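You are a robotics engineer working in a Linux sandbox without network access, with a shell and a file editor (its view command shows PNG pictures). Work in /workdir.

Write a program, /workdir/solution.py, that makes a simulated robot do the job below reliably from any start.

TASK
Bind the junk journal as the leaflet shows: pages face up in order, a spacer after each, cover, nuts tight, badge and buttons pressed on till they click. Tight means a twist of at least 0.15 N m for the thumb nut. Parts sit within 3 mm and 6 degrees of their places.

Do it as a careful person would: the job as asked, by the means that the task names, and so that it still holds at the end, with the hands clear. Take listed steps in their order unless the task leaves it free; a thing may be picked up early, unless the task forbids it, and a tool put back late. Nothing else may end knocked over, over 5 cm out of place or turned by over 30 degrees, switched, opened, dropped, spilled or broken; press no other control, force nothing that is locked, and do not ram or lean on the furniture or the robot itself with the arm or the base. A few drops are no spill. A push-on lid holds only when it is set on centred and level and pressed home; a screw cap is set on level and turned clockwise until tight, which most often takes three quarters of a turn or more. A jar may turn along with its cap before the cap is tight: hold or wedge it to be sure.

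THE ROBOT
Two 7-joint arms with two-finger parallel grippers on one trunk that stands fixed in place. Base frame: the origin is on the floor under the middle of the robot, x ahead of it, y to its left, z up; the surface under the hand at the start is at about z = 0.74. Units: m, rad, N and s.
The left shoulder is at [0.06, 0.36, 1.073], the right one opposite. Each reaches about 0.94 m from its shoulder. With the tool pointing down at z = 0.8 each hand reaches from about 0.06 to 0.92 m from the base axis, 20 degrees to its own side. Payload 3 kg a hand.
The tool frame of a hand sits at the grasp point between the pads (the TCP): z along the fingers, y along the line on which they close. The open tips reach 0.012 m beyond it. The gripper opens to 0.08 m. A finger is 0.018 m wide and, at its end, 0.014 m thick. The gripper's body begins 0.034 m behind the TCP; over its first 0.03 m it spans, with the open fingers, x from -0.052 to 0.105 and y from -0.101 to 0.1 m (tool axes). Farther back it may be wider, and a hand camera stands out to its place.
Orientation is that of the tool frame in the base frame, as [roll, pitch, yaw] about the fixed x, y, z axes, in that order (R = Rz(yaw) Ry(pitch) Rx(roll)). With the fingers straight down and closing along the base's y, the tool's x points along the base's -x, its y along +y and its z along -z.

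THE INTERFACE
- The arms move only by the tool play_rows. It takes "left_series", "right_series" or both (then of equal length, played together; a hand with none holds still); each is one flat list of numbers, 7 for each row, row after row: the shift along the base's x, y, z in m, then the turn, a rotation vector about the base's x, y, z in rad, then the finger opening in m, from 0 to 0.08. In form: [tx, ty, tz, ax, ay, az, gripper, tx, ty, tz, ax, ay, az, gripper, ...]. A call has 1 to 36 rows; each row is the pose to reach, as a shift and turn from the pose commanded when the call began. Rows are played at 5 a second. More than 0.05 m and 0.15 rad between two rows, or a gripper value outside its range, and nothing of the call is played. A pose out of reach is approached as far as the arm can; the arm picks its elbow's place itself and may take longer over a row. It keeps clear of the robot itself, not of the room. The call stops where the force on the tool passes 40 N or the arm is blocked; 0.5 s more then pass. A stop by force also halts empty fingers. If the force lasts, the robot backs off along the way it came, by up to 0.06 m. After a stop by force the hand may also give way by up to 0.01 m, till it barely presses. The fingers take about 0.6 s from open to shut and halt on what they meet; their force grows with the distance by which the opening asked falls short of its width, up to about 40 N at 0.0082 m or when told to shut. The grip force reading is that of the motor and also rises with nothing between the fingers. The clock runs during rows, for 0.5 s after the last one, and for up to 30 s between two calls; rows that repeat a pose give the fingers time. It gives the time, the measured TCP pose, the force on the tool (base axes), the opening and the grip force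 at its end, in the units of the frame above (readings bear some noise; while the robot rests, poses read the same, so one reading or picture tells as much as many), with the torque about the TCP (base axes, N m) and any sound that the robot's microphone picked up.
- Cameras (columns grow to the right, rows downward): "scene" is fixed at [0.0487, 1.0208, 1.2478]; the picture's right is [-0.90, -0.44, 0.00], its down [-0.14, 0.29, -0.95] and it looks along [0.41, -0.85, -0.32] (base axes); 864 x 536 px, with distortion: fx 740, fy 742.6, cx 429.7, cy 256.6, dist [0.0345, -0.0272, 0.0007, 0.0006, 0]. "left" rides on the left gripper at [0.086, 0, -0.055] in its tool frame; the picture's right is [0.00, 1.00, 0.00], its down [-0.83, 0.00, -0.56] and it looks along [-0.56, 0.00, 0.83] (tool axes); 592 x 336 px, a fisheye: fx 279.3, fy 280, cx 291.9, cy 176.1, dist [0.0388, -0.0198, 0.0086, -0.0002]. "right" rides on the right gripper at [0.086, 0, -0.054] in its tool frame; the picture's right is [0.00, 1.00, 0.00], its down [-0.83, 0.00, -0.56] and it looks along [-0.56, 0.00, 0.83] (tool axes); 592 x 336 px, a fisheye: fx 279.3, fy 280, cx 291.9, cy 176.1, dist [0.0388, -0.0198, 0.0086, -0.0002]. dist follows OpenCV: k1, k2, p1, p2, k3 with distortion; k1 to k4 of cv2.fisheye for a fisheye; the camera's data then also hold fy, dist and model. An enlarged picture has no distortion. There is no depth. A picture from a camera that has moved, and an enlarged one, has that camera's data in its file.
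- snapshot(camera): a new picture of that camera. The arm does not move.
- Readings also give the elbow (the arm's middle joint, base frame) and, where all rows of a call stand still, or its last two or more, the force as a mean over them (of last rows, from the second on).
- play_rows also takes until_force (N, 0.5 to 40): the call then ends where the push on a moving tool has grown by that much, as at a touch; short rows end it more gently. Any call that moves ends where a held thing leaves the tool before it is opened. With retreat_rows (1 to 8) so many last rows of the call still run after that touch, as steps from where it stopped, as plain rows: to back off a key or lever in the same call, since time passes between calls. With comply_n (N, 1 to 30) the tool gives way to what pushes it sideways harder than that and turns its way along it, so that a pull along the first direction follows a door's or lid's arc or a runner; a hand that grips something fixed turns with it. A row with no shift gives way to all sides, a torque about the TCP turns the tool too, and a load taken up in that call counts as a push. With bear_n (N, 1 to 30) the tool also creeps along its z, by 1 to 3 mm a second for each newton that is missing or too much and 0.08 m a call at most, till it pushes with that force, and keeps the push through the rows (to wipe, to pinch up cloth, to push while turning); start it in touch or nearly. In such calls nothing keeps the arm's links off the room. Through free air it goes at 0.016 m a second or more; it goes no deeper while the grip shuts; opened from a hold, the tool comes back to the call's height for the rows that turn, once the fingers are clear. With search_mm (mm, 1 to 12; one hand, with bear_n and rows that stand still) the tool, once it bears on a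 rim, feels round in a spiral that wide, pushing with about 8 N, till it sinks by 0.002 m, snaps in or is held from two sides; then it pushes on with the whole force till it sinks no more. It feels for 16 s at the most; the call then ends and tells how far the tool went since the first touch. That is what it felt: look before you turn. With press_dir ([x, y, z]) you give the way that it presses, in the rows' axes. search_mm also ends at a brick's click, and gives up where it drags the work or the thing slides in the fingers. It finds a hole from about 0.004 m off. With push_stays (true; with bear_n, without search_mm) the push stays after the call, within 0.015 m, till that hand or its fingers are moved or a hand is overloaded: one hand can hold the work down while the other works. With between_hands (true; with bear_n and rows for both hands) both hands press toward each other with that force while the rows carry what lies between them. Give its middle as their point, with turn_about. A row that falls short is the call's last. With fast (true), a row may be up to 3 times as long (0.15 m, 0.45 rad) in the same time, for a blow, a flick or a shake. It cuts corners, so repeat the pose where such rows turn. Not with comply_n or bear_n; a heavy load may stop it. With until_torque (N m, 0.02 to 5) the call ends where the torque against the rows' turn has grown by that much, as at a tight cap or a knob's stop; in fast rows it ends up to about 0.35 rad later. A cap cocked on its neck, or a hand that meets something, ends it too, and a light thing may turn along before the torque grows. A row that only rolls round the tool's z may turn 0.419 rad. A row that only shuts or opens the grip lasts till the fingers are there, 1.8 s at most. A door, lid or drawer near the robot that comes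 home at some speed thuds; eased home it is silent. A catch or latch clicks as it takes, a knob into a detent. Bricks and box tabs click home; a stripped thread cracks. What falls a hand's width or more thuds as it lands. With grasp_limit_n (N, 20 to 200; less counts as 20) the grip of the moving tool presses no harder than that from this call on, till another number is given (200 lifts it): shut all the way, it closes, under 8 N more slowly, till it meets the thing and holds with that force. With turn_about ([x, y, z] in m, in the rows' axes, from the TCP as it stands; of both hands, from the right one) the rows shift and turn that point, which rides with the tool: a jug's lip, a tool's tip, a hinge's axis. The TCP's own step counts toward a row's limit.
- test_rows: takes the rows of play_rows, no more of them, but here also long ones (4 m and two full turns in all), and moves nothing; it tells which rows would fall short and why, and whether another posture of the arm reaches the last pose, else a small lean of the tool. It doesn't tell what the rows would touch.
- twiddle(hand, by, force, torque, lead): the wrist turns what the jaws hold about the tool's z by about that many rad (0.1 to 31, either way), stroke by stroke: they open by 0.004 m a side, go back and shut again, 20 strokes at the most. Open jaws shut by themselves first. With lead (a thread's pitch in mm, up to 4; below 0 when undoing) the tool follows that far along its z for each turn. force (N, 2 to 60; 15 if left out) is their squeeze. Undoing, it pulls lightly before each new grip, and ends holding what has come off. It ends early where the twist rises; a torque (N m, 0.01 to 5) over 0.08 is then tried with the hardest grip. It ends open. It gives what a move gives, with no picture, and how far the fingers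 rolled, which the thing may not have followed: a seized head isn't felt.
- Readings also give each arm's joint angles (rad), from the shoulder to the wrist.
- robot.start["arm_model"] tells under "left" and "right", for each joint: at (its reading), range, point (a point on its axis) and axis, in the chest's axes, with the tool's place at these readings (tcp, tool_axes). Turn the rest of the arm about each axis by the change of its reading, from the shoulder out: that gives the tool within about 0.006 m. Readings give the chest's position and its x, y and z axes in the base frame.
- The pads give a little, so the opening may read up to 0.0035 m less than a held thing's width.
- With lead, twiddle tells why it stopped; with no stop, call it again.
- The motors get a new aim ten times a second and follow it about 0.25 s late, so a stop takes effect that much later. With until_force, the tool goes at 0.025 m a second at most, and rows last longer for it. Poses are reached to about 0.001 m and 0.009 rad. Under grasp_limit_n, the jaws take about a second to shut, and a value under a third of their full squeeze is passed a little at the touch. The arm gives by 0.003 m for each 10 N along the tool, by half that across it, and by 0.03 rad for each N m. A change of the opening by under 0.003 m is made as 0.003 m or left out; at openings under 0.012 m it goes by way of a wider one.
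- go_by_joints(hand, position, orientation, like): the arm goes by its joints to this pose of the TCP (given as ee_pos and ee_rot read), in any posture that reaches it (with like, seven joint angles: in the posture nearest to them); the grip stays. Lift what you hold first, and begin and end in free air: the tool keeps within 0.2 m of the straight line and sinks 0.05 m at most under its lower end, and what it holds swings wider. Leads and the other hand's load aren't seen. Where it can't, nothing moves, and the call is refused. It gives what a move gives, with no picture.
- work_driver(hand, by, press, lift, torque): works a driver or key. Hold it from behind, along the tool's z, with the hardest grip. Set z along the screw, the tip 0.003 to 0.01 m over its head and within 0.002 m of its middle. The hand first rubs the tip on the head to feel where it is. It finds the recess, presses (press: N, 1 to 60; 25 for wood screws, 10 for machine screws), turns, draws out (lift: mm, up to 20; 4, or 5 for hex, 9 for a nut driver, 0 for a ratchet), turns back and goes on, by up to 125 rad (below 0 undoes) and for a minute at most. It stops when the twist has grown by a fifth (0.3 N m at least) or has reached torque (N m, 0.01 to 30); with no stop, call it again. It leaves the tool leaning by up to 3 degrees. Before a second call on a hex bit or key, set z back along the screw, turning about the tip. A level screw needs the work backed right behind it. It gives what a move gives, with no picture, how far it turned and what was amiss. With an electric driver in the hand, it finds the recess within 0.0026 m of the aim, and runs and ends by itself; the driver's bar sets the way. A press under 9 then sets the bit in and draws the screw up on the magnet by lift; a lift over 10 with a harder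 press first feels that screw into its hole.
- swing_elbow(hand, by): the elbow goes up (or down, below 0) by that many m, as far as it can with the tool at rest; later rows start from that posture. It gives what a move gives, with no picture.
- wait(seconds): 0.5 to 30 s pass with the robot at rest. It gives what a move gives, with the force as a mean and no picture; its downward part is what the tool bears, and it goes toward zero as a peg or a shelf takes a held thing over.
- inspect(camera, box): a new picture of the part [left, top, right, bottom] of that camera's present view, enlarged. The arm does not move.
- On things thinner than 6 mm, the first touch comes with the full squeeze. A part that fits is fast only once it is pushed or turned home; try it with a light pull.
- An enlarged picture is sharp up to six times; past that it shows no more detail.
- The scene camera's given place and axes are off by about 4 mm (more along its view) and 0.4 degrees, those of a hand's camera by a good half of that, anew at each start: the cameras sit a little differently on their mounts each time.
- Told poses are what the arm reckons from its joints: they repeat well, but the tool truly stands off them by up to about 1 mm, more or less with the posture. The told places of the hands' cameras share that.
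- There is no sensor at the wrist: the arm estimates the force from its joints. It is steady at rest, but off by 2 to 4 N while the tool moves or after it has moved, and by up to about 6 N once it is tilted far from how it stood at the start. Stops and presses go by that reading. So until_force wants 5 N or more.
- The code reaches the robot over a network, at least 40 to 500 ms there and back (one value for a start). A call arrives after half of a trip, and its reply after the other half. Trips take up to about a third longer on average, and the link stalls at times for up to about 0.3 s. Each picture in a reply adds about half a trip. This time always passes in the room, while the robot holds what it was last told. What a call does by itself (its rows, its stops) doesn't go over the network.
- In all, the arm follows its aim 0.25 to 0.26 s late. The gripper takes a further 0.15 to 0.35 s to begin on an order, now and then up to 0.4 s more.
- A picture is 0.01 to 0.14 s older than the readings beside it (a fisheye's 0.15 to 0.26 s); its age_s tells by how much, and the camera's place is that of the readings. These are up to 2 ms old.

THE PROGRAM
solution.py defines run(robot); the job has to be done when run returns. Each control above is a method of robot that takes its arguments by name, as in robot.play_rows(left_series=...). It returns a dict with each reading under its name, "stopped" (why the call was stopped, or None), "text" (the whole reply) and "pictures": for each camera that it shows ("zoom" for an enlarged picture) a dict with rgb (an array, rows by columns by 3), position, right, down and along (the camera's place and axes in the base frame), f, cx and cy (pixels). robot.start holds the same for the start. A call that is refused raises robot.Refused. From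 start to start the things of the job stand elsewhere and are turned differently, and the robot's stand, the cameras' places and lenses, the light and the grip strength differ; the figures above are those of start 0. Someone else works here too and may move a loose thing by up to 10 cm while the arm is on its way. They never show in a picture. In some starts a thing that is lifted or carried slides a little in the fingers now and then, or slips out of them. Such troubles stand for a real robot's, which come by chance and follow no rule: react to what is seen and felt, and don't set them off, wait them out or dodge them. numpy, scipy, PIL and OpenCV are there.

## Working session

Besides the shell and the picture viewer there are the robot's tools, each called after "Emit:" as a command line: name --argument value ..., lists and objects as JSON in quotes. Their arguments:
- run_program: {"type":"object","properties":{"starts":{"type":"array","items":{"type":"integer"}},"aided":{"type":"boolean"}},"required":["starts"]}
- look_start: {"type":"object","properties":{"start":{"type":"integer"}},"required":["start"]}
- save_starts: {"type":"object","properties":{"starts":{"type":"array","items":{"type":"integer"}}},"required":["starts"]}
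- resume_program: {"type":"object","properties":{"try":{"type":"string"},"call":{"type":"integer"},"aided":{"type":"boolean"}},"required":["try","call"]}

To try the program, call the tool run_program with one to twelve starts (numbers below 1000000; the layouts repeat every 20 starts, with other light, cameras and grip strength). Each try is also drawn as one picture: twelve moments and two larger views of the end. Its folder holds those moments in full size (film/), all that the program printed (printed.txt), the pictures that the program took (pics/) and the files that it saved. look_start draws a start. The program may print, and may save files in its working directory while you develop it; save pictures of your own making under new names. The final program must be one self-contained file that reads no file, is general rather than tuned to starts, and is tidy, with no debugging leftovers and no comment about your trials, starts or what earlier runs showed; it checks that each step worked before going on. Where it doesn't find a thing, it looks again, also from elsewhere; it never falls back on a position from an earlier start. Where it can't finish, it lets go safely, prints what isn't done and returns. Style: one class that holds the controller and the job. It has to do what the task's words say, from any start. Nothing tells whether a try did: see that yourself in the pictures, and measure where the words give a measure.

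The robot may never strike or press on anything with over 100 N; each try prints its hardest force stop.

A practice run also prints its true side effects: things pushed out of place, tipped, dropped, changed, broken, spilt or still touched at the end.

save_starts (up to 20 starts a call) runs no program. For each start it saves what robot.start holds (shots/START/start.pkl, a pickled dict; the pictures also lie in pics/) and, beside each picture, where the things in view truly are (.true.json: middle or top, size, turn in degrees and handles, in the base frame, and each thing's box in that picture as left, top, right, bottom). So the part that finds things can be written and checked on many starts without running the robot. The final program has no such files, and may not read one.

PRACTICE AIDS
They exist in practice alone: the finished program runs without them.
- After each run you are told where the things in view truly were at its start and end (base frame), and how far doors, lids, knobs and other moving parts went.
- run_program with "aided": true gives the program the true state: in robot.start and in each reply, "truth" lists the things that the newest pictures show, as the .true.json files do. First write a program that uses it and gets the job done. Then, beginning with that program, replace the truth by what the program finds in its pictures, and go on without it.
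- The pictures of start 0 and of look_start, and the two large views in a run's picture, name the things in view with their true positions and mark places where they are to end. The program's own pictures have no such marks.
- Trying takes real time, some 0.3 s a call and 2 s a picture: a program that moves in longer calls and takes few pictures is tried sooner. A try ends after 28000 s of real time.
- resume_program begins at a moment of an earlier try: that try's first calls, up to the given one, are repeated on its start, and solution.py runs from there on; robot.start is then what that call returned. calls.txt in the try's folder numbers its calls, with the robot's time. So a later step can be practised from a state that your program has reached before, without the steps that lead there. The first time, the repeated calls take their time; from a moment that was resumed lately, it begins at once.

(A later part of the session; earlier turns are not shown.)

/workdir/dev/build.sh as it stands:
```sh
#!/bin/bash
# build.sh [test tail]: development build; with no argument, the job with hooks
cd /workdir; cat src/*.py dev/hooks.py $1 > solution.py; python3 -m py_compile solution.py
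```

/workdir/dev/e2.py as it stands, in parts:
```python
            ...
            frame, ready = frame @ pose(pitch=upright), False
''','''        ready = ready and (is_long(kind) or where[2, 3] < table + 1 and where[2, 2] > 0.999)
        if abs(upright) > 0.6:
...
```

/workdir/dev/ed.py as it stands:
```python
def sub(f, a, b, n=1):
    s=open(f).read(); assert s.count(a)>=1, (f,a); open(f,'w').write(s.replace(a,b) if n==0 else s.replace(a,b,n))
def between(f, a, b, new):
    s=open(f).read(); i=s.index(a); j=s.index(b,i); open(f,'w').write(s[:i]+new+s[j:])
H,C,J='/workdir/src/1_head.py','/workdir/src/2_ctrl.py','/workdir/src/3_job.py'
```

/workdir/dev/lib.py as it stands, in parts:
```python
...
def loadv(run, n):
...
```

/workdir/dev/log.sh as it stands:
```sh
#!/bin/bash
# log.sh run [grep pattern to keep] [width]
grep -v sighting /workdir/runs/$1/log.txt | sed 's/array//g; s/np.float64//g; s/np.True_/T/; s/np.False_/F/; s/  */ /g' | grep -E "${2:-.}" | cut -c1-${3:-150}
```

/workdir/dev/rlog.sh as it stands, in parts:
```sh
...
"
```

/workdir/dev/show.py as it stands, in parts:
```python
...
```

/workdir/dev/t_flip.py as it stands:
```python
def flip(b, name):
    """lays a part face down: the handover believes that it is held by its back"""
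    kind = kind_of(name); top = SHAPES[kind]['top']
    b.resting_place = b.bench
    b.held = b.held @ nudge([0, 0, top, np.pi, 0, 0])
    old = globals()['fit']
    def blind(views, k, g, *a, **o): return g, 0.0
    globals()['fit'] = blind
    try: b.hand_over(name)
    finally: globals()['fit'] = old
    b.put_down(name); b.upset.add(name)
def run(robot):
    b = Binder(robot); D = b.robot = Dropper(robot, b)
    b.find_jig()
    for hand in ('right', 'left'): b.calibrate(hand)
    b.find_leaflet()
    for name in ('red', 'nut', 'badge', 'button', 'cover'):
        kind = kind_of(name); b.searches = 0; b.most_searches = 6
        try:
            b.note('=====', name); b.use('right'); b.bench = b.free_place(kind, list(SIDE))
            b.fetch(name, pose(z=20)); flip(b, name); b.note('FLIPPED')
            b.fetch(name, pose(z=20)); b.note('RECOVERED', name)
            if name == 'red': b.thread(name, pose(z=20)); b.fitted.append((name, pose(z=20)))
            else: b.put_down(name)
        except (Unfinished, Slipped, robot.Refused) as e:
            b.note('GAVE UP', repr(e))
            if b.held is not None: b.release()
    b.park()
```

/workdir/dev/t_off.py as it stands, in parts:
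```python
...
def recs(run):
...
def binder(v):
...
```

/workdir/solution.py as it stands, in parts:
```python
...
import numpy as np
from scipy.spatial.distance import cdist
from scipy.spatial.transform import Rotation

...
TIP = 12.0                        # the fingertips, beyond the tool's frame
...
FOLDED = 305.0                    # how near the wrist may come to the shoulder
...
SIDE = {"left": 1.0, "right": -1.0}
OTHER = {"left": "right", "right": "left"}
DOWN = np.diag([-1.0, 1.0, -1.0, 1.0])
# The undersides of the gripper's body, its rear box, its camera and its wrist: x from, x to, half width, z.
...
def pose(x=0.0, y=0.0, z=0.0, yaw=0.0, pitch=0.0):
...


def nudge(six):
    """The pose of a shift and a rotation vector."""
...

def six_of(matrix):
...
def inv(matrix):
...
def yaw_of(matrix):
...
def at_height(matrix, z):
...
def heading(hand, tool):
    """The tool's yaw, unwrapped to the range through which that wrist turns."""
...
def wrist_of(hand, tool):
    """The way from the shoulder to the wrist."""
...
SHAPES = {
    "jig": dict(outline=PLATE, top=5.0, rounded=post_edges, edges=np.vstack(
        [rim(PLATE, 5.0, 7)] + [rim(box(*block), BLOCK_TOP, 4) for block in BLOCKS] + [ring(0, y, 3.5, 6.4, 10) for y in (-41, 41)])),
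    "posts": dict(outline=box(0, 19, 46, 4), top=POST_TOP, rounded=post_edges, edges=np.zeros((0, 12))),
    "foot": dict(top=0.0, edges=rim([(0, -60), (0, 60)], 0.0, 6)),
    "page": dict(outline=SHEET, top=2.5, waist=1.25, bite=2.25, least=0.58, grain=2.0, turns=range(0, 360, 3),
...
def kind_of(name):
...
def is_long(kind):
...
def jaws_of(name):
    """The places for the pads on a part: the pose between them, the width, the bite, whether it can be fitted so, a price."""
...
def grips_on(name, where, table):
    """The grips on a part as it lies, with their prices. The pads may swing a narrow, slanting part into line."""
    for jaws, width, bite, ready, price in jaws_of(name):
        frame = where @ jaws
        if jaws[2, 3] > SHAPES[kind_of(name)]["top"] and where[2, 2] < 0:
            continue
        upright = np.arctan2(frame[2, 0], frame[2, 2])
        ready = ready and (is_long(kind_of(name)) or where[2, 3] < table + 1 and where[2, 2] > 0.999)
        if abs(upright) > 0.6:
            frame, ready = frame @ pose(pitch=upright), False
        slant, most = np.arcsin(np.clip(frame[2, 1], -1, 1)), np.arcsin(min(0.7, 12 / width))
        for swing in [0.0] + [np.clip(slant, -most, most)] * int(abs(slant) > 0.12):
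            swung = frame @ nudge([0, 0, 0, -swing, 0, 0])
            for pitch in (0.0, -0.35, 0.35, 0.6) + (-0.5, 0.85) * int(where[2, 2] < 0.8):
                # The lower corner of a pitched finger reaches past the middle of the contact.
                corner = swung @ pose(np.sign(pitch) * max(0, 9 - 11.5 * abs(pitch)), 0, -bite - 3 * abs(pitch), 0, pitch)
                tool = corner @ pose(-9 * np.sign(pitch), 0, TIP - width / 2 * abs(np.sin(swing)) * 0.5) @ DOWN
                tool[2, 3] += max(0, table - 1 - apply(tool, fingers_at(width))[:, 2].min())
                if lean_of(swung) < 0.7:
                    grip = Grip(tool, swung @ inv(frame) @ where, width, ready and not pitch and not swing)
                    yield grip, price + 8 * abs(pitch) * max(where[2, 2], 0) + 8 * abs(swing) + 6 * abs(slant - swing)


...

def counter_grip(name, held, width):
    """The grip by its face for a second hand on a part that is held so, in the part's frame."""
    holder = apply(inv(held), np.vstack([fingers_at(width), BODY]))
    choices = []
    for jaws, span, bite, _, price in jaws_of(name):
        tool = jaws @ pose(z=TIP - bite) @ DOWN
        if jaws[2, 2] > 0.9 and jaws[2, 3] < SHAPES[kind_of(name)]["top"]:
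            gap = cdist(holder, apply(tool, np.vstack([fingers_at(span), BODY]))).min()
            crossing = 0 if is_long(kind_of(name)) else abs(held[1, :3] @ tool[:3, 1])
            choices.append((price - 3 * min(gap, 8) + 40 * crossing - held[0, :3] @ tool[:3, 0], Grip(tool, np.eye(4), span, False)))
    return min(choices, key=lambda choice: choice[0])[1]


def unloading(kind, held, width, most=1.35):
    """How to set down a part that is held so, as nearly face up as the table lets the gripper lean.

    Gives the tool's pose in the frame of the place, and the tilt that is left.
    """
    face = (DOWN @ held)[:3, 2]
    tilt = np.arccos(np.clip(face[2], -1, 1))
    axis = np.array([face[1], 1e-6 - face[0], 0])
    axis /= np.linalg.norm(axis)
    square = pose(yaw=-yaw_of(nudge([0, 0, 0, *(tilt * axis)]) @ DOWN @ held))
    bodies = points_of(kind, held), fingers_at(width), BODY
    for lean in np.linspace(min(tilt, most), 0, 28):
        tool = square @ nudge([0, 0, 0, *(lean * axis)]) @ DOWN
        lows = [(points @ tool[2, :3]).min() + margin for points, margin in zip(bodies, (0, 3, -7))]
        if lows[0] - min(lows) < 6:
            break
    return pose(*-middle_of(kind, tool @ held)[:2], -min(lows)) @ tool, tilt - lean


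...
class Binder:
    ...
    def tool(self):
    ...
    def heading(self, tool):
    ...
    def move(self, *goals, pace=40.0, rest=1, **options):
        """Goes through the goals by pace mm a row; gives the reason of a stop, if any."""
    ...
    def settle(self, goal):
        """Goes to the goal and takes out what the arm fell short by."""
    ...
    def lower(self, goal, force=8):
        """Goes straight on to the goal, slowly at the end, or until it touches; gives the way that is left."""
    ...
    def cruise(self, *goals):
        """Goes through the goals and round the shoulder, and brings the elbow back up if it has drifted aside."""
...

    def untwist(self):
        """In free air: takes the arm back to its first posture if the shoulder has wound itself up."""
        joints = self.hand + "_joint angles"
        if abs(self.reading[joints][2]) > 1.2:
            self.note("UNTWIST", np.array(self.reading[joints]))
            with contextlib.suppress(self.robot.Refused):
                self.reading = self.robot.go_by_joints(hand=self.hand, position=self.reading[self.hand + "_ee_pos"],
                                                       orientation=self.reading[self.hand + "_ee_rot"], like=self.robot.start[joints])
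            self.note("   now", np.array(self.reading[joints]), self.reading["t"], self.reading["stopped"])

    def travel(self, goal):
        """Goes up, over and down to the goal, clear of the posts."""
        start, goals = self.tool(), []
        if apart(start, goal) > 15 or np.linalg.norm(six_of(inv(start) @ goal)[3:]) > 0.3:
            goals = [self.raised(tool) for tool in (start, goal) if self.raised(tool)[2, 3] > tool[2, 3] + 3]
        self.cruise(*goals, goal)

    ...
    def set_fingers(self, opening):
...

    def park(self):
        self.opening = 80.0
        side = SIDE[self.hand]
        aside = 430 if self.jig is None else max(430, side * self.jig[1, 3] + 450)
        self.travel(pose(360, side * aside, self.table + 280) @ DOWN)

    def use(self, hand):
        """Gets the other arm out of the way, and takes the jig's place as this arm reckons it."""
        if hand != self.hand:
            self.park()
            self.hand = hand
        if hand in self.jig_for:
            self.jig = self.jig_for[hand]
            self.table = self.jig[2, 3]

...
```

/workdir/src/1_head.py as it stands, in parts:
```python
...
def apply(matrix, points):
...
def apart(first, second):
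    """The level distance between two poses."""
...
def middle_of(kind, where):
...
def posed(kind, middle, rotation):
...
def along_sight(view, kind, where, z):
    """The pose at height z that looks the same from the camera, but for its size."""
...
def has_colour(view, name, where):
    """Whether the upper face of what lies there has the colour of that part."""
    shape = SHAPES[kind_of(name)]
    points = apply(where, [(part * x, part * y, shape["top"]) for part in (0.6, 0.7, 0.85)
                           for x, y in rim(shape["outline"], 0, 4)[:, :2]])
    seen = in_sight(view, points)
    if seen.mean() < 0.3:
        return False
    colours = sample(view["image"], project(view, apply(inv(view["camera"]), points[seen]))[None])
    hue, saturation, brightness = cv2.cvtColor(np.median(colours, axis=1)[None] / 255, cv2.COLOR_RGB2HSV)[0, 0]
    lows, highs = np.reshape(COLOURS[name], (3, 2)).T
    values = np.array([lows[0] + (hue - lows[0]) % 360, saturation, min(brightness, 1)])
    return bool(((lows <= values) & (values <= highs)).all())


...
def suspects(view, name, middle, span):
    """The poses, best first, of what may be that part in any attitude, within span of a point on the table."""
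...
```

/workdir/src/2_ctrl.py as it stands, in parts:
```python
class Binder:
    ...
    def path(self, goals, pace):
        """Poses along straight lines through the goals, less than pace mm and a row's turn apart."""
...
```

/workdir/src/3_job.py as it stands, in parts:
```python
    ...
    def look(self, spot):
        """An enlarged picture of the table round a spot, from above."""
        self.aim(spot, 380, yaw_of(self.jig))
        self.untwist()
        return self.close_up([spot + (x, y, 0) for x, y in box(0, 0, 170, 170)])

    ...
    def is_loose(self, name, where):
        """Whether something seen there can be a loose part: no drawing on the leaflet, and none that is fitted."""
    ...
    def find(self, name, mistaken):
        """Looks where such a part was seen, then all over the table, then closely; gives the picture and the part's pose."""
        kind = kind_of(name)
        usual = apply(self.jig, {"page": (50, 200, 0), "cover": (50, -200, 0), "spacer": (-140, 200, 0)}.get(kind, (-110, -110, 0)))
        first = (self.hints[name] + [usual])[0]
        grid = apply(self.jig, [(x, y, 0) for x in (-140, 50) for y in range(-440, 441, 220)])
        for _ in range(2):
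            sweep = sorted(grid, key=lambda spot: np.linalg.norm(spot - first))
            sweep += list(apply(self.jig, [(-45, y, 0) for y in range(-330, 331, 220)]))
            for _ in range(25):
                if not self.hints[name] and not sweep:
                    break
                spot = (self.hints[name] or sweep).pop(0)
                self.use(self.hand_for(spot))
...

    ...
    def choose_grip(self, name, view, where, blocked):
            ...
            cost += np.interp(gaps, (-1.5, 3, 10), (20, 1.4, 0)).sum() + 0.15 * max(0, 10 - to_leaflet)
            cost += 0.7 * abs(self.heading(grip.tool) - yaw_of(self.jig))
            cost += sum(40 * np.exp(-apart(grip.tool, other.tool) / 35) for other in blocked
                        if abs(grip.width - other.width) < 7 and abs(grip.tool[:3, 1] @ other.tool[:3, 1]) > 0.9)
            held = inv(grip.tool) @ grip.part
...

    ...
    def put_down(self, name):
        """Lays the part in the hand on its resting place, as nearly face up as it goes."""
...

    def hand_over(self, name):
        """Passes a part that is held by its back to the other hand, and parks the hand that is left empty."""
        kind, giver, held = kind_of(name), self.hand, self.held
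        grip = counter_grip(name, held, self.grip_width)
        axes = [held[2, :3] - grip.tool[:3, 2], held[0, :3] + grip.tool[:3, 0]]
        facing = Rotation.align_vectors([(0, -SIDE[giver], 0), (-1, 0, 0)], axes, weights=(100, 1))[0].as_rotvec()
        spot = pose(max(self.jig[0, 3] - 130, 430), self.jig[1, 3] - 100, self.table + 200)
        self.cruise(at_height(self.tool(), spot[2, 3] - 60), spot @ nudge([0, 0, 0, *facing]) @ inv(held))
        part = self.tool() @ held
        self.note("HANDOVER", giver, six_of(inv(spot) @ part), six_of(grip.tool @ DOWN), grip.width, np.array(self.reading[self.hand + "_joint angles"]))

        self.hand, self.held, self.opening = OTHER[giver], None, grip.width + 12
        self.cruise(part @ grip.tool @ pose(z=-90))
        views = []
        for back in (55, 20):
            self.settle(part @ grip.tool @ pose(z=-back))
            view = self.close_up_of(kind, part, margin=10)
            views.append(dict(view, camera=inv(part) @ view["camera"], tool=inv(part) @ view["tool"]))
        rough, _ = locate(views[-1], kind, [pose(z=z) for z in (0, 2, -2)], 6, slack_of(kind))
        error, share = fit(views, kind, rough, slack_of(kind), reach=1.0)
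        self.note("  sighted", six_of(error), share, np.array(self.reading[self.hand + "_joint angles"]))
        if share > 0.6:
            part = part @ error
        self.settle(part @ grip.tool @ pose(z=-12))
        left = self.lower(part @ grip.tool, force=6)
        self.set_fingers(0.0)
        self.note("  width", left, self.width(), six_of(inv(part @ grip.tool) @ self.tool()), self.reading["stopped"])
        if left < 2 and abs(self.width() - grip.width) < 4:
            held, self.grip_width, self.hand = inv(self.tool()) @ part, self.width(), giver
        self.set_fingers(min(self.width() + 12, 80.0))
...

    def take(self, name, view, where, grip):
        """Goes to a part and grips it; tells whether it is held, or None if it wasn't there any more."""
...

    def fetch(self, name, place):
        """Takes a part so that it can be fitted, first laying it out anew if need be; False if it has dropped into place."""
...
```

```bash
cd /workdir; cat > dev/e4.py <<'EOF'
from ed import *
sub(H, "from scipy.spatial.distance import cdist\n", "")
between(H, "def counter_grip(", "def unloading(", "")
sub(H, '''DOWN = np.diag(''', '''SIDEWAYS = (0.0, 0.3, 0.0, 2.4, 1.5, 1.5, -1.2)     # the joints of an arm whose hand points at the other
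DOWN = np.diag(''')
sub(H, '''        if jaws[2, 3] > SHAPES[kind_of(name)]["top"] and where[2, 2] < 0:
            continue
''', '''        if where[2, 2] < 0 and jaws[2, 3] > SHAPES[kind]["top"]:
            continue
        if where[2, 2] < -0.3 and not is_long(kind):
            bite = 0.0      # the other hand needs the other half
''')
sub(H, '''    for jaws, width, bite, ready, price in jaws_of(name):
        frame = where @ jaws''', '''    kind = kind_of(name)
    for jaws, width, bite, ready, price in jaws_of(name):
        frame = where @ jaws''')
sub(H, "ready = ready and (is_long(kind_of(name)) or", "ready = ready and (is_long(kind) or")
between(C, "    def untwist(self):", "    def travel(self, goal):", '''    def swing_to(self, goal, like=None):
        """In free air: goes to the goal by the joints, into a posture like the one given, or like the first."""
        angles = Rotation.from_matrix(goal[:3, :3]).as_euler("xyz")
        with contextlib.suppress(self.robot.Refused):
            self.reading = self.robot.go_by_joints(hand=self.hand, position=(goal[:3, 3] / 1000).tolist(), orientation=angles.tolist(),
                                                   like=list(like or self.robot.start[self.hand + "_joint angles"]))
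        self.note("   joints", self.hand, np.array(self.reading[self.hand + "_joint angles"]), six_of(inv(goal) @ self.tool()), self.reading["stopped"])
        self.move(goal)

''')
sub(J, '''        self.untwist()
''', '''        if abs(self.reading[self.hand + "_joint angles"][2]) > 1.2:
            self.swing_to(self.tool())      # the shoulder has wound itself up
''')
sub(J, '''            cost += 0.7 * abs(self.heading(grip.tool) - yaw_of(self.jig))
''', '''            cost += 0.7 * abs(self.heading(grip.tool) - yaw_of(self.jig))
            cost += 0.3 * max(0, FOLDED + 35 - np.linalg.norm(wrist_of(self.hand, grip.tool)))
''')
between(J, "    def hand_over(self, name):", "    def take(self, name, view, where, grip):", '''    def hand_over(self, name):
        """Passes a part that is held by its back to the other hand: beside the fingers on a long one, else tip to tip."""
        giver, held, spot = self.hand, self.held, pose(self.jig[0, 3] - 50, max(self.jig[1, 3] - 110, -260), self.table + 200)
        self.cruise(at_height(self.tool(), self.table + 140), spot @ DOWN)
        self.swing_to(spot @ nudge([0, 0, 0, -SIDE[giver] * np.pi / 2, 0, 0]) @ DOWN, SIDEWAYS)
        part, goal = self.tool() @ held, self.tool() @ nudge([0, 0, 2 * TIP - 4, np.pi, 0, 0])
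        if is_long(kind_of(name)):
            goal = pose(*part[:3, 0] * np.copysign(35, -inv(held)[0, 3])) @ goal @ pose(z=4)
        self.note("HANDOVER", giver, six_of(inv(spot) @ part), self.grip_width)

        self.hand, self.held = OTHER[giver], None
        self.set_fingers(self.grip_width + 11)
        self.swing_to(pose(z=30) @ goal @ pose(z=-110), SIDEWAYS)
        self.move(goal @ pose(z=-50))
        self.settle(goal @ pose(z=-14))
        left = self.lower(goal, force=6)
        self.note("  touch", left, np.array(self.reading[giver + "_ee_pos"]) * 1000 - (part @ inv(held))[:3, 3], self.reading["stopped"])
        self.set_fingers(0.0)
        self.note("  width", left, self.width(), six_of(inv(goal) @ self.tool()), self.reading["stopped"])
        if abs(self.width() - self.grip_width) < 2:
            held, self.hand = inv(self.tool()) @ part, giver
        self.set_fingers(self.grip_width + 12)
        self.move(self.tool() @ pose(z=-40), pose(z=30) @ self.tool() @ pose(z=-110), pace=12.0)
        self.swing_to(self.parking())
        self.hand, self.held, self.opening = OTHER[self.hand], held, 0.0
        self.use(self.hand)
        self.swing_to(spot @ DOWN)

''')
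between(C, "    def park(self):", "    def use(self, hand):", '''    def parking(self):
        side = SIDE[self.hand]
        aside = 430 if self.jig is None else max(430, side * self.jig[1, 3] + 450)
        return pose(360, side * aside, self.table + 280) @ DOWN

    def park(self):
        self.opening = 80.0
        self.travel(self.parking())

''')
EOF
cd dev && python3 e4.py; cd ..; python3 - <<'EOF'
s=open('/workdir/dev/t_flip.py').read()
a=s.index("    old = globals"); b=s.index("    b.put_down(name); b.upset")
s=s[:a]+"    b.hand_over(name)\n"+s[b:]
s=s.replace("b.fetch(name, pose(z=20)); flip(b, name)","""old = SHAPES[kind]['bite']
            if not is_long(kind): SHAPES[kind]['bite'] = 0.0
            try: b.fetch(name, pose(z=20))
            finally: SHAPES[kind]['bite'] = old
            flip(b, name)""").replace("('red', 'nut', 'badge', 'button', 'cover')","('button', 'red', 'nut', 'badge')")
open('/workdir/dev/t_flip.py','w').write(s)
EOF
dev/build.sh "dev/dropper.py dev/t_flip.py"; python3 dev/names.py solution.py | grep -v "unused local"; grep -n "close_on" -A12 src/3_job.py | sed -n 1,14p
```

```text
unused globals ['_', '_time', 'exercise', 'run']
unknown attrs {'note'} never read {'__init__', 'bind'}
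237:    def close_on(self, kind, grip):
238-        """Goes down round a part and grips it; tells whether it is held."""
239-        shape = SHAPES[kind]
240-        self.settle(before(grip.tool, max(15, self.table + TIP + 28 - grip.tool[2, 3])))
241-        left = self.lower(grip.tool)
242-        self.note("  left over", left)
243-        if left > max(1.5, shape["top"] - shape["waist"] + shape["bite"] - 2.6):
244-            return False
245-        if self.reading["stopped"]:
246-            self.ease_off()
247-        if self.set_fingers(0.0):
248-            self.ease_off()
249-            self.set_fingers(0.0)
--
```

Emit:
run_program --starts '[20,5,508,511,522,503]' --aided true

```text
start 20: the program ran to its end; ended at 1075 s after 527 calls; force stops 0; side effects: none; picture: runs/024_start20/film.png
truly, at the start (base frame, m): blue page middle [0.67, 0.175, 0.758], turned -90.0 degrees; spacer strip middle [0.505, 0.275, 0.757], turned -90.0 degrees; red page middle [0.67, -0.185, 0.758], turned -90.0 degrees; spacer strip middle [0.505, 0.225, 0.757], turned -90.0 degrees; yellow page middle [0.656, 0.09, 0.758], turned -94.0 degrees; spacer strip middle [0.505, 0.175, 0.757], turned -90.0 degrees; green page middle [0.655, 0.271, 0.758], turned -92.0 degrees; spacer strip middle [0.505, 0.125, 0.757], turned -90.0 degrees; purple page middle [0.68, -0.357, 0.758], turned -86.0 degrees; spacer strip middle [0.505, 0.075, 0.757], turned -90.0 degrees; front cover middle [0.675, -0.269, 0.758], turned -83.0 degrees; thumb nut middle [0.57, 0.024, 0.746], turned -37.0 degrees; thumb nut middle [0.51, -0.116, 0.746], turned -78.0 degrees; mask badge middle [0.535, -0.463, 0.744], turned -122.0 degrees; bone button middle [0.553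, -0.294, 0.744], turned -8.0 degrees; bone button middle [0.434, -0.232, 0.744], turned -112.0 degrees
truly, at the end (base frame, m): blue page middle [0.67, 0.175, 0.758], turned -90.0 degrees; spacer strip middle [0.505, 0.275, 0.757], turned -90.0 degrees; red page middle [0.63, -0.051, 0.764], turned -90.0 degrees; spacer strip middle [0.505, 0.225, 0.757], turned -90.0 degrees; yellow page middle [0.656, 0.09, 0.758], turned -94.0 degrees; spacer strip middle [0.505, 0.175, 0.757], turned -90.0 degrees; green page middle [0.655, 0.271, 0.758], turned -92.0 degrees; spacer strip middle [0.505, 0.125, 0.757], turned -90.0 degrees; purple page middle [0.68, -0.357, 0.758], turned -86.0 degrees; spacer strip middle [0.505, 0.075, 0.757], turned -90.0 degrees; front cover middle [0.675, -0.269, 0.758], turned -83.0 degrees; thumb nut middle [0.57, 0.024, 0.746], turned -37.0 degrees; thumb nut middle [0.521, -0.27, 0.746], turned 143.0 degrees; mask badge middle [0.451, -0.171, 0.744], turned -90.0 degrees; bone button middle [0.52, -0.202, 0.744], turned 171.0 degrees; bone button middle [0.433, -0.234, 0.744], turned -111.0 degrees

start 5: the program ran to its end; ended at 1495 s after 725 calls; force stops 0; side effects: none; picture: runs/024_start5/film.png
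truly, at the start (base frame, m): blue page middle [0.52, 0.224, 0.758], turned -94.0 degrees; spacer strip middle [0.355, 0.325, 0.757], turned -90.0 degrees; red page middle [0.508, -0.141, 0.758], turned -83.0 degrees; spacer strip middle [0.355, 0.275, 0.757], turned -90.0 degrees; yellow page middle [0.516, 0.132, 0.758], turned -81.0 degrees; spacer strip middle [0.355, 0.225, 0.757], turned -90.0 degrees; green page middle [0.53, 0.308, 0.758], turned -91.0 degrees; spacer strip middle [0.355, 0.188, 0.748], turned -89.0 degrees; purple page middle [0.534, -0.316, 0.758], turned -88.0 degrees; spacer strip middle [0.355, 0.125, 0.757], turned -90.0 degrees; front cover middle [0.518, -0.226, 0.758], turned -87.0 degrees; thumb nut middle [0.495, -0.423, 0.746], turned -137.0 degrees; thumb nut middle [0.386, -0.406, 0.746], turned -59.0 degrees; mask badge middle [0.327, -0.023, 0.744], turned 60.0 degrees; bone button middle [0.438, -0.375, 0.744], turned 144.0 degrees; bone button middle [0.378, -0.179, 0.744], turned 141.0 degrees
truly, at the end (base frame, m): blue page middle [0.52, 0.224, 0.758], turned -94.0 degrees; spacer strip middle [0.355, 0.325, 0.757], turned -90.0 degrees; red page middle [0.48, 0.0, 0.764], turned -90.0 degrees; spacer strip middle [0.355, 0.275, 0.757], turned -90.0 degrees; yellow page middle [0.516, 0.132, 0.758], turned -81.0 degrees; spacer strip middle [0.355, 0.225, 0.757], turned -90.0 degrees; green page middle [0.53, 0.308, 0.758], turned -91.0 degrees; spacer strip middle [0.355, 0.187, 0.748], turned -89.0 degrees; purple page middle [0.534, -0.316, 0.758], turned -88.0 degrees; spacer strip middle [0.355, 0.125, 0.757], turned -90.0 degrees; front cover middle [0.518, -0.226, 0.758], turned -87.0 degrees; thumb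 nut middle [0.495, -0.423, 0.746], turned -137.0 degrees; thumb nut middle [0.382, -0.149, 0.746], turned -157.0 degrees; mask badge middle [0.322, -0.179, 0.744], turned 90.0 degrees; bone button middle [0.438, -0.375, 0.744], turned 144.0 degrees; bone button middle [0.31, -0.118, 0.744], turned -72.0 degrees

start 508: the program ran to its end; ended at 1591 s after 798 calls; force stops 0; side effects: none; picture: runs/024_start508/film.png
truly, at the start (base frame, m): blue page middle [0.606, 0.026, 0.758], turned -84.0 degrees; spacer strip middle [0.455, 0.125, 0.757], turned -90.0 degrees; red page middle [0.619, -0.333, 0.758], turned -84.0 degrees; spacer strip middle [0.455, 0.075, 0.757], turned -90.0 degrees; yellow page middle [0.628, -0.061, 0.758], turned -85.0 degrees; spacer strip middle [0.455, 0.025, 0.757], turned -90.0 degrees; green page middle [0.626, 0.112, 0.758], turned -94.0 degrees; spacer strip middle [0.455, -0.012, 0.748], turned -90.0 degrees; purple page middle [0.613, -0.513, 0.758], turned -83.0 degrees; spacer strip middle [0.455, -0.075, 0.757], turned -90.0 degrees; front cover middle [0.619, -0.424, 0.758], turned -93.0 degrees; thumb nut middle [0.488, -0.293, 0.746], turned -49.0 degrees; thumb nut middle [0.579, -0.619, 0.746], turned -80.0 degrees; mask badge middle [0.39, -0.271, 0.744], turned 70.0 degrees; bone button middle [0.358, -0.155, 0.744], turned 58.0 degrees; bone button middle [0.36, -0.469, 0.744], turned 66.0 degrees
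truly, at the end (base frame, m): blue page middle [0.606, 0.026, 0.758], turned -84.0 degrees; spacer strip middle [0.455, 0.125, 0.757], turned -90.0 degrees; red page middle [0.581, -0.2, 0.764], turned -90.0 degrees; spacer strip middle [0.455, 0.075, 0.757], turned -90.0 degrees; yellow page middle [0.628, -0.061, 0.758], turned -85.0 degrees; spacer strip middle [0.455, 0.025, 0.757], turned -90.0 degrees; green page middle [0.626, 0.112, 0.758], turned -94.0 degrees; spacer strip middle [0.455, -0.012, 0.748], turned -90.0 degrees; purple page middle [0.613, -0.513, 0.758], turned -83.0 degrees; spacer strip middle [0.455, -0.074, 0.757], turned -91.0 degrees; front cover middle [0.619, -0.424, 0.758], turned -93.0 degrees; thumb nut middle [0.401, -0.349, 0.746], turned -159.0 degrees; thumb nut middle [0.579, -0.619, 0.746], turned -80.0 degrees; mask badge middle [0.433, -0.199, 0.744], turned 91.0 degrees; bone button middle [0.345, -0.143, 0.744], turned 117.0 degrees; bone button middle [0.47, -0.36, 0.744], turned -111.0 degrees

start 511: the program ran to its end; ended at 1096 s after 536 calls; force stops 0; side effects: none; picture: runs/024_start511/film.png
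truly, at the start (base frame, m): blue page middle [0.508, 0.075, 0.758], turned -94.0 degrees; spacer strip middle [0.355, 0.175, 0.757], turned -90.0 degrees; red page middle [0.52, -0.285, 0.758], turned -90.0 degrees; spacer strip middle [0.355, 0.125, 0.757], turned -90.0 degrees; yellow page middle [0.528, -0.011, 0.758], turned -93.0 degrees; spacer strip middle [0.355, 0.075, 0.757], turned -90.0 degrees; green page middle [0.52, 0.165, 0.758], turned -88.0 degrees; spacer strip middle [0.355, 0.025, 0.757], turned -90.0 degrees; purple page middle [0.535, -0.459, 0.758], turned -98.0 degrees; spacer strip middle [0.355, -0.025, 0.757], turned -90.0 degrees; front cover middle [0.514, -0.369, 0.758], turned -82.0 degrees; thumb nut middle [0.409, -0.357, 0.746], turned 140.0 degrees; thumb nut middle [0.56, -0.586, 0.746], turned -51.0 degrees; mask badge middle [0.294, -0.448, 0.744], turned 94.0 degrees; bone button middle [0.409, -0.312, 0.744], turned 62.0 degrees; bone button middle [0.323, -0.185, 0.744], turned -47.0 degrees
truly, at the end (base frame, m): blue page middle [0.508, 0.075, 0.758], turned -94.0 degrees; spacer strip middle [0.355, 0.175, 0.757], turned -90.0 degrees; red page middle [0.48, -0.15, 0.764], turned -90.0 degrees; spacer strip middle [0.355, 0.125, 0.757], turned -90.0 degrees; yellow page middle [0.528, -0.011, 0.758], turned -93.0 degrees; spacer strip middle [0.355, 0.075, 0.757], turned -90.0 degrees; green page middle [0.52, 0.165, 0.758], turned -88.0 degrees; spacer strip middle [0.355, 0.025, 0.757], turned -90.0 degrees; purple page middle [0.535, -0.459, 0.758], turned -98.0 degrees; spacer strip middle [0.355, -0.025, 0.757], turned -90.0 degrees; front cover middle [0.514, -0.369, 0.758], turned -82.0 degrees; thumb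 nut middle [0.38, -0.359, 0.746], turned 72.0 degrees; thumb nut middle [0.56, -0.586, 0.746], turned -51.0 degrees; mask badge middle [0.361, -0.26, 0.744], turned -90.0 degrees; bone button middle [0.412, -0.29, 0.744], turned -161.0 degrees; bone button middle [0.323, -0.185, 0.744], turned -47.0 degrees
solution.py:1258: RuntimeWarning: invalid value encountered in arccos
  self.note("put down", six_of(inv(self.jig) @ goal @ DOWN), np.degrees(np.arccos((goal @ self.held)[2, 2])))

start 522: the program ran to its end; ended at 935 s after 487 calls; force stops 0; side effects: none; picture: runs/024_start522/film.png
truly, at the start (base frame, m): blue page middle [0.559, 0.175, 0.758], turned -86.0 degrees; spacer strip middle [0.405, 0.275, 0.757], turned -90.0 degrees; red page middle [0.566, -0.186, 0.758], turned -88.0 degrees; spacer strip middle [0.405, 0.225, 0.757], turned -90.0 degrees; yellow page middle [0.558, 0.086, 0.758], turned -90.0 degrees; spacer strip middle [0.405, 0.175, 0.757], turned -90.0 degrees; green page middle [0.575, 0.257, 0.758], turned -86.0 degrees; spacer strip middle [0.405, 0.125, 0.757], turned -90.0 degrees; purple page middle [0.577, -0.359, 0.758], turned -91.0 degrees; spacer strip middle [0.405, 0.075, 0.757], turned -90.0 degrees; front cover middle [0.554, -0.277, 0.758], turned -86.0 degrees; thumb nut middle [0.317, -0.019, 0.746], turned 22.0 degrees; thumb nut middle [0.364, -0.378, 0.746], turned -71.0 degrees; mask badge middle [0.333, -0.132, 0.744], turned -173.0 degrees; bone button middle [0.413, -0.355, 0.744], turned -29.0 degrees; bone button middle [0.399, -0.056, 0.744], turned 82.0 degrees
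truly, at the end (base frame, m): blue page middle [0.559, 0.175, 0.758], turned -86.0 degrees; spacer strip middle [0.405, 0.275, 0.757], turned -90.0 degrees; red page middle [0.529, -0.051, 0.764], turned -90.0 degrees; spacer strip middle [0.405, 0.225, 0.757], turned -90.0 degrees; yellow page middle [0.558, 0.086, 0.758], turned -90.0 degrees; spacer strip middle [0.405, 0.175, 0.757], turned -90.0 degrees; green page middle [0.575, 0.257, 0.758], turned -86.0 degrees; spacer strip middle [0.405, 0.125, 0.757], turned -90.0 degrees; purple page middle [0.577, -0.359, 0.758], turned -91.0 degrees; spacer strip middle [0.405, 0.075, 0.757], turned -90.0 degrees; front cover middle [0.554, -0.277, 0.758], turned -86.0 degrees; thumb nut middle [0.317, -0.019, 0.746], turned 22.0 degrees; thumb nut middle [0.42, -0.25, 0.746], turned 159.0 degrees; mask badge middle [0.351, -0.231, 0.744], turned -90.0 degrees; bone button middle [0.43, -0.181, 0.744], turned -128.0 degrees; bone button middle [0.399, -0.056, 0.744], turned 82.0 degrees

start 503: the program ran to its end; ended at 867 s after 438 calls; force stops 1, the hardest at 40 N; side effects: none; picture: runs/024_start503/film.png
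truly, at the start (base frame, m): blue page middle [0.571, 0.069, 0.758], turned -92.0 degrees; spacer strip middle [0.405, 0.175, 0.757], turned -90.0 degrees; red page middle [0.565, -0.292, 0.758], turned -90.0 degrees; spacer strip middle [0.405, 0.125, 0.757], turned -90.0 degrees; yellow page middle [0.57, -0.015, 0.758], turned -90.0 degrees; spacer strip middle [0.405, 0.075, 0.757], turned -90.0 degrees; green page middle [0.563, 0.164, 0.758], turned -95.0 degrees; spacer strip middle [0.405, 0.025, 0.757], turned -90.0 degrees; purple page middle [0.57, -0.465, 0.758], turned -90.0 degrees; spacer strip middle [0.405, -0.025, 0.757], turned -90.0 degrees; front cover middle [0.564, -0.381, 0.758], turned -86.0 degrees; thumb nut middle [0.628, -0.081, 0.746], turned 59.0 degrees; thumb nut middle [0.339, -0.397, 0.746], turned -175.0 degrees; mask badge middle [0.541, -0.226, 0.744], turned -63.0 degrees; bone button middle [0.368, -0.204, 0.744], turned 132.0 degrees; bone button middle [0.414, -0.319, 0.744], turned 21.0 degrees
truly, at the end (base frame, m): blue page middle [0.571, 0.069, 0.758], turned -92.0 degrees; spacer strip middle [0.405, 0.175, 0.757], turned -90.0 degrees; red page middle [0.53, -0.15, 0.764], turned -90.0 degrees; spacer strip middle [0.405, 0.125, 0.757], turned -90.0 degrees; yellow page middle [0.57, -0.015, 0.758], turned -90.0 degrees; spacer strip middle [0.405, 0.075, 0.757], turned -90.0 degrees; green page middle [0.563, 0.164, 0.758], turned -95.0 degrees; spacer strip middle [0.405, 0.025, 0.757], turned -90.0 degrees; purple page middle [0.57, -0.465, 0.758], turned -90.0 degrees; spacer strip middle [0.405, -0.025, 0.757], turned -90.0 degrees; front cover middle [0.564, -0.381, 0.758], turned -86.0 degrees; thumb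 nut middle [0.628, -0.081, 0.746], turned 59.0 degrees; thumb nut middle [0.401, -0.18, 0.746], turned 80.0 degrees; mask badge middle [0.462, -0.283, 0.744], turned 97.0 degrees; bone button middle [0.37, -0.3, 0.744], turned -19.0 degrees; bone button middle [0.414, -0.319, 0.744], turned 21.0 degrees
solution.py:1258: RuntimeWarning: invalid value encountered in arccos
  self.note("put down", six_of(inv(self.jig) @ goal @ DOWN), np.degrees(np.arccos((goal @ self.held)[2, 2])))
```

```bash
cd /workdir; for s in 20 5 508 511 522 503; do echo == $s; dev/rlog.sh 024_start$s 75 "=====|FLIPPED|RECOV|GAVE|SHORT|DRAG|force on the tool passed its|width -?[0-9.]+ [0-9.]+ \[|TRUE" | sed -E 's/ v[0-9]+//; s/ \[[-0-9. ]*\] None//; s/TRUE at \[[^]]*\] //; s/yaw -?[0-9.]+ //; s/err.*\] //' | tr '\n' ';' | sed 's/;\[[0-9]*\] =====/\n/g' | cut -c1-330; echo; done
```

```text
== 20
[75] ===== button;[127] width 2.8 15;[152] FLIPPED;[171] tilt 180 175;[218] width 2.8 16;[267] tilt 0 0;[288] RECOVERED button
 red;[367] width 0.3 55;[392] FLIPPED;[416] tilt 177 REJECTED;[430] tilt 177 177;[478] width -0.4 55;[523] tilt 0 0;[542] RECOVERED red
 nut;[605] width 2.0 22;[629] FLIPPED;[647] tilt 180 177;[691] width 1.5 22;[740] tilt 0 0;[762] RECOVERED nut
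 badge;[786] SHORT left row 13 row 13: the arm is stretched; short by 0 m and ;[870] width 2.1 30;[895] FLIPPED;[914] tilt 180 180;[954] width 2.2 30;[998] tilt 0 5;[1041] tilt 0 0;[1062] RECOVERED badge;

== 5
[69] ===== button;[120] width 1.1 15;[144] FLIPPED;[161] tilt 180 175;[208] width 2.3 15;[255] tilt 0 0;[270] RECOVERED button
 red;[343] width -0.4 55;[367] FLIPPED;[388] tilt 180 179;[432] width 0.5 55;[474] tilt 7 6;[488] RECOVERED red
 nut;[569] width 2.4 22;[593] FLIPPED;[609] tilt 180 177;[654] width 1.5 21;[701] tilt 0 0;[720] RECOVERED nut
 badge;[786] width 1.4 29;[809] FLIPPED;[818] tilt 180 REJECTED;[818] tilt 180 REJECTED;[846] SHORT right row 14 row 14: joint 4 at its end; short by 0 m and 0;[954] tilt 180 80;[1490] GAVE UP Unfinishedtoo many searches;

== 508
[67] ===== button;[117] width 1.7 16;[139] FLIPPED;[157] tilt 180 180;[198] width 1.9 16;[244] tilt 0 0;[262] RECOVERED button
 red;[334] width 1.4 55;[357] FLIPPED;[379] tilt 180 180;[421] width 0.2 55;[462] tilt 12 12;[493] tilt 3 3;[520] tilt 3 3;[555] tilt 0 0;[575] RECOVERED red
 nut;[639] width 0.8 22;[662] FLIPPED;[720] width 0.7 22;[766] tilt 0 0;[784] RECOVERED nut
 badge;[848] width 1.4 30;[871] FLIPPED;[1586] GAVE UP Unfinishedtoo many searches;

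== 511
[77] ===== button;[130] width 1.3 16;[155] FLIPPED;[175] tilt 180 173;[222] width 1.9 16;[273] tilt 0 0;[294] RECOVERED button
 red;[370] width 0.7 55;[397] FLIPPED;[421] tilt 177 178;[468] width 0 55;[513] tilt 0 0;[535] RECOVERED red
 nut;[614] width 1.7 22;[640] FLIPPED;[706] width 1.5 21;[756] tilt 0 0;[777] RECOVERED nut
 badge;[876] width 0.6 30;[902] FLIPPED;[923] tilt 180 179;[972] width 1.3 30;[1017] tilt 0 6;[1061] tilt 0 0;[1083] RECOVERED badge;

== 522
[71] ===== button;[122] width 1.7 16;[146] FLIPPED;[164] tilt 180 179;[208] width 1.4 16;[226] GAVE UP Slipped
 red;[299] width -0.1 55;[325] FLIPPED;[347] tilt 180 180;[391] width 0.2 55;[435] tilt 9 10;[454] RECOVERED red
 nut;[531] width 1.6 22;[555] FLIPPED;[619] width 1.9 21;[666] tilt 0 0;[686] RECOVERED nut
 badge;[781] width 1.2 29;[806] FLIPPED;[823] tilt 180 179;[864] width 1.9 29;[905] tilt 0 0;[922] RECOVERED badge;

== 503
[75] ===== button;[129] width 1.4 15;[154] FLIPPED;[222] width 1.4 16;[272] tilt 0 0;[292] RECOVERED button
 red;[392] width 0 55;[417] FLIPPED;[441] tilt 180 180;[486] width 0.4 55;[532] tilt 0 0;[548] PLAY right {} [-160 29 12 0 0.1 0.5] F [0.1 -1.5 2.6] w 60 stoppe;[553] RECOVERED red
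 nut;[660] width 2.4 22;[685] FLIPPED;[750] width 1.9 21;[800] tilt 0 0;[820] RECOVERED nut
 badge;[861] GAVE UP Slipped;
```

```bash
cd /workdir; dev/rlog.sh 024_start5 120 "SEARCH|TRUE|suspect|scrutin|FLIPPED" | awk '/FLIPPED/{c++} c>=4' | head -12; dev/rlog.sh 024_start508 120 "SEARCH|TRUE|suspect|scrutin|FLIPPED" | awk '/FLIPPED/{c++} c>=4' | head -8;  dev/rlog.sh 023_start508 120 "SEARCH|TRUE|suspect|scrutin|FLIPPED" | awk '/FLIPPED/{c++} c>=3' | head -6
```

```text
[809 v66] FLIPPED
[818 v67] SEARCH badge [-160 -180 0] at [-159 -180 3] tilt 180 yaw 90
[818 v68] suspect badge [-150 -184 28 -1.3 -0.7 -1.9] 0.4 -5 True
[818 v68] TRUE at [-159 -180 3] tilt 180 yaw 90 REJECTED
[818 v69] suspect badge [-147 -187 30 -1.3 -0.8 -0.3] 0.3 -2.4 True
[818 v69] TRUE at [-159 -180 3] tilt 180 yaw 90 REJECTED
[818 v70] suspect badge [-96 -148 -6 2.7 0.6 -1.2] 0.6 14 True
[830 v72] scrutinized badge [-91 -143 -8 0.4 -1.2 0.5] 71 [0.6 0.3 0.1] -33
[839 v73] suspect badge [-73 -73 66 0 -1.8 -2.5] 0.7 7 False
[839 v74] suspect badge [-246 -221 47 1.4 1.4 1.1] 0.8 8 True
[850 v76] scrutinized badge [-190 -255 -4 1.9 -0.1 -1.2] 98 [0.1 0.2 0.1] -22
[857 v77] suspect badge [-60 -60 3.0 0 -1.8 -2.5] 0.5 4 True
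[871 v75] FLIPPED
[880 v76] SEARCH badge [-150 0 -1.0] at [-148 0 3] tilt 180 yaw 91
[880 v77] suspect badge [-19 106 42 -0.1 0.4 0.7] 0.5 4 True
[888 v79] scrutinized badge [1.5 124 11 -0.2 -0.3 0.8] 22 [0.5 0.5 0.5] -6
[899 v80] suspect badge [-121 120 14 1.9 0 0] 0.7 7 True
[907 v82] scrutinized badge [-122 123 4 1.9 -0.1 0] 108 [0.7 0.7 0.2] -22
[911 v83] suspect badge [-119 115 31 1.9 0 0] 0.9 9 True
[920 v85] scrutinized badge [-117 120 15 1.9 0 0] 109 [0.7 0.5 0.2] -26
[456 v50] FLIPPED
[465 v51] SEARCH badge [-150 10 -1.0] at [-150 9 3] tilt 180 yaw 24
[465 v52] suspect badge [-8 121 4 -0.2 0.4 1.0] 0.6 5 True
[474 v54] scrutinized badge [-12 126 14 -0.6 -1.6 0.8] 93 [0.4 0.7 0.6] 14
[488 v55] suspect badge [-120 122 6 1.9 0 0] 0.8 8 True
[496 v57] scrutinized badge [-141 144 92 0 2.0 -2.4] 82 [0.4 0.6 0.6] -5
```

```bash
cd /workdir; python3 dev/show.py scale=0.9 cols=4 raw=1 024_start5:67,68 024_start508:76 020_start400:52
```

```text
(no output)
```

View /workdir/dev/v.png

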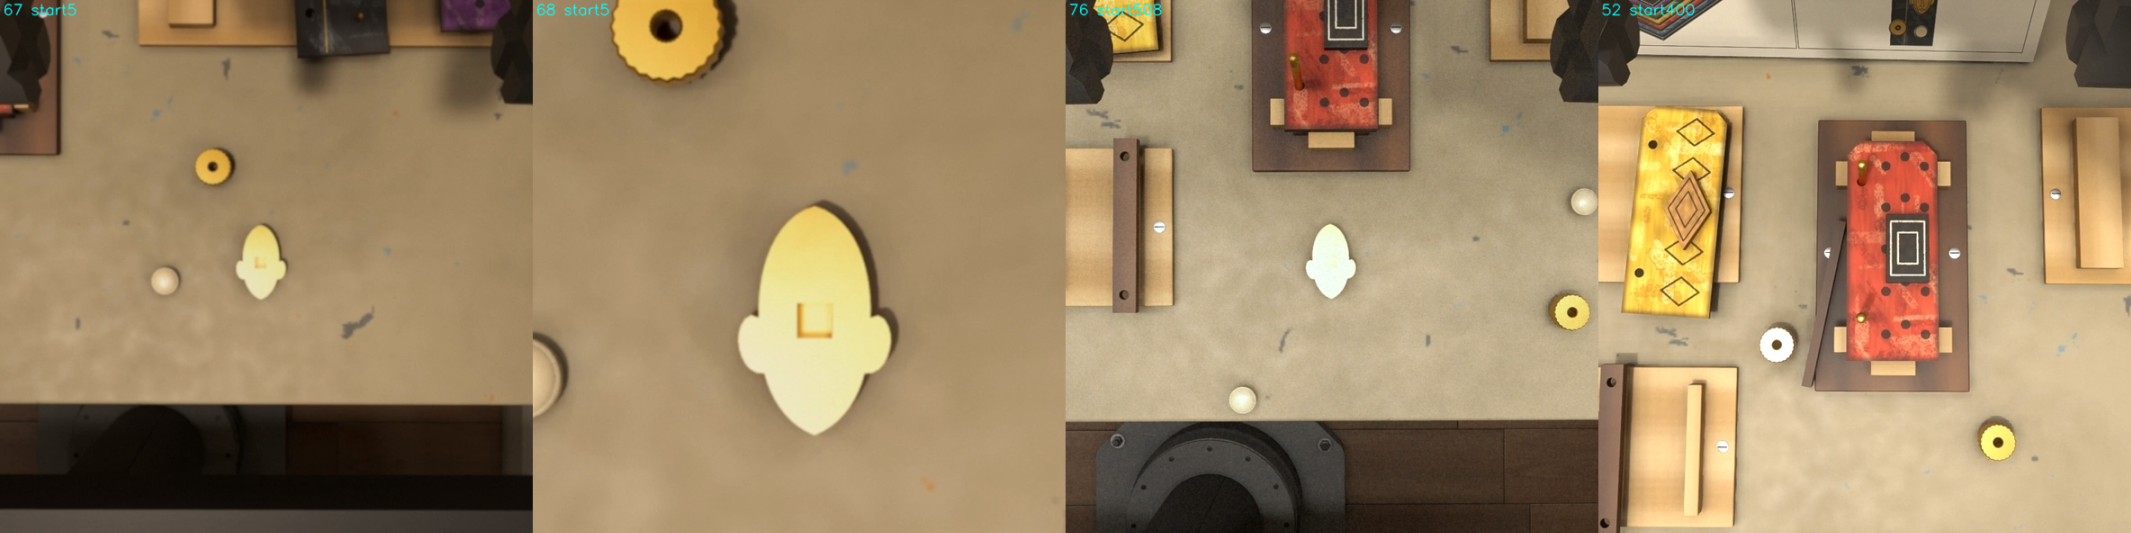

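```bash
cd /workdir; python3 - <<'EOF'
import sys; sys.path.insert(0,'dev')
from ed import *
sub(H, "    return bool(((lows <= values) & (values <= highs)).all())", "    glares = name == \"badge\" and brightness > 0.9\n    return glares or bool(((lows <= values) & (values <= highs)).all())")
EOF
cat > dev/t_sus.py <<'EOF'
exec(open('/workdir/dev/t_off.py').read().split("if __name__")[0])
NAMES = {'nut': 'thumb nut', 'button': 'bone button', 'badge': 'mask badge', 'spacer': 'spacer strip', 'cover': 'front cover'}
def cases(runs, names=None):
    for run in runs:
        last=None
        for r in recs(run):
            if r[0]!='sea' or (names and r[1] not in names): continue
            _,name,n,spot,known,truth=r
            v=loadv(run,n); b=binder(v)
            mine=[t for t in truth if t['name']==NAMES.get(name,name+' page')]
            mine=[t for t in mine if all(np.hypot(*(np.array(t['centre'][:2])*1000-k[:2,3]))>12 for k in known) and b.is_loose(name,posed(kind_of(name),np.array(t['centre'])*1000,np.eye(4)))]
            mine=sorted(mine,key=lambda t:np.hypot(*(np.array(t['centre'][:2])*1000-spot[:2])))
            if not mine: continue
            c=np.array(mine[0]['centre'])*1000
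            if abs(c[:2]-spot[:2]).max()>160 or (last is not None and np.linalg.norm(last-c)<2): continue
            last=c
            yield run,name,v,b,spot,c,mine[0]
if __name__=='__main__':
  for run,name,v,b,spot,c,t in cases(sys.argv[2:], sys.argv[1].split(',')):
    if t['tilt']<3 and name!='spacer': continue
    kind=kind_of(name); out=[]; t0=time.time()
    for span in (50,170):
        S=[(e,w) for e,w in suspects(v,name,np.r_[spot[:2],b.table],span) if b.is_loose(name,w)]
        kept=[]
        for e,w in S:
            if all(apart(along_sight(v,kind,w,o[2,3]),o)>7 for _,o in kept): kept.append((e,w))
        eye=v['camera'][:3,3]
        def off(w): m=middle_of(kind,w); return np.linalg.norm((eye+(m-eye)*(eye[2]-c[2])/(eye[2]-m[2])-c)[:2])
        hit=[(i,round(e)) for i,(e,w) in enumerate(kept) if off(w)<6]
        out.append((hit[:1],len(kept),[round(e) for e,w in kept[:3]]))
    print(run,v['n'],name,apply(inv(b.jig),c).round(),t['tilt'],t['yaw'],out,round(time.time()-t0))
EOF
OMP_NUM_THREADS=1 python3 dev/t_sus.py spacer,badge $(ls runs | grep -E "^(020|024_start(5|508)$)")
```

```text
020_start400 25 spacer [-116.  303.    8.] 0 -90.0 [([], 32, [62, 45, 20]), ([(2, 66)], 22, [69, 67, 66])] 4
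020_start400 34 spacer [-169.  -11.    3.] 0 -91.0 [([(0, 31)], 25, [31, 12, 4]), ([(2, 31)], 27, [82, 32, 31])] 5
020_start400 47 spacer [-125.  126.   17.] 0 -90.0 [([(1, 43)], 25, [59, 43, 19]), ([(3, 43)], 26, [66, 59, 57])] 7
020_start400 52 spacer [-33.  43.  13.] 90 -74.0 [([(6, 6)], 25, [14, 13, 11]), ([], 27, [54, 34, 25])] 5
020_start400 156 badge [ -35. -172.    7.] 7 -101.0 [([(0, 32)], 21, [32, 16, 14]), ([(0, 32)], 5, [32, 7, 6])] 7
020_start400 161 badge [ -35. -142.    7.] 8 -124.0 [([(0, 31)], 3, [31, -2, -12]), ([(0, 21)], 4, [21, 1, -1])] 6
020_start406 18 spacer [-75. 202.   8.] 5 -90.0 [([], 20, [18, 12, 4]), ([(1, 63)], 22, [70, 63, 63])] 4
020_start406 84 spacer [-125.  126.   17.] 0 -90.0 [([(1, 36)], 28, [57, 36, 22]), ([(4, 36)], 32, [73, 66, 54])] 6
020_start406 89 spacer [-75. 202.   8.] 5 -90.0 [([(0, 36)], 31, [36, 30, 19]), ([(4, 36)], 18, [62, 56, 47])] 5
020_start406 189 badge [-0. -7. 38.] 10 -91.0 [([(0, 42)], 1, [42]), ([(0, 42)], 17, [42, 22, 18])] 7
024_start5 67 badge [-159. -180.    3.] 180 90.0 [([(0, 40)], 11, [40, -4, -5]), ([(0, 40)], 19, [40, 14, 4])] 8
024_start508 76 badge [-148.    0.    3.] 180 91.0 [([(0, 42)], 7, [42, 0, -1]), ([(0, 42)], 10, [42, 13, 6])] 7
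```

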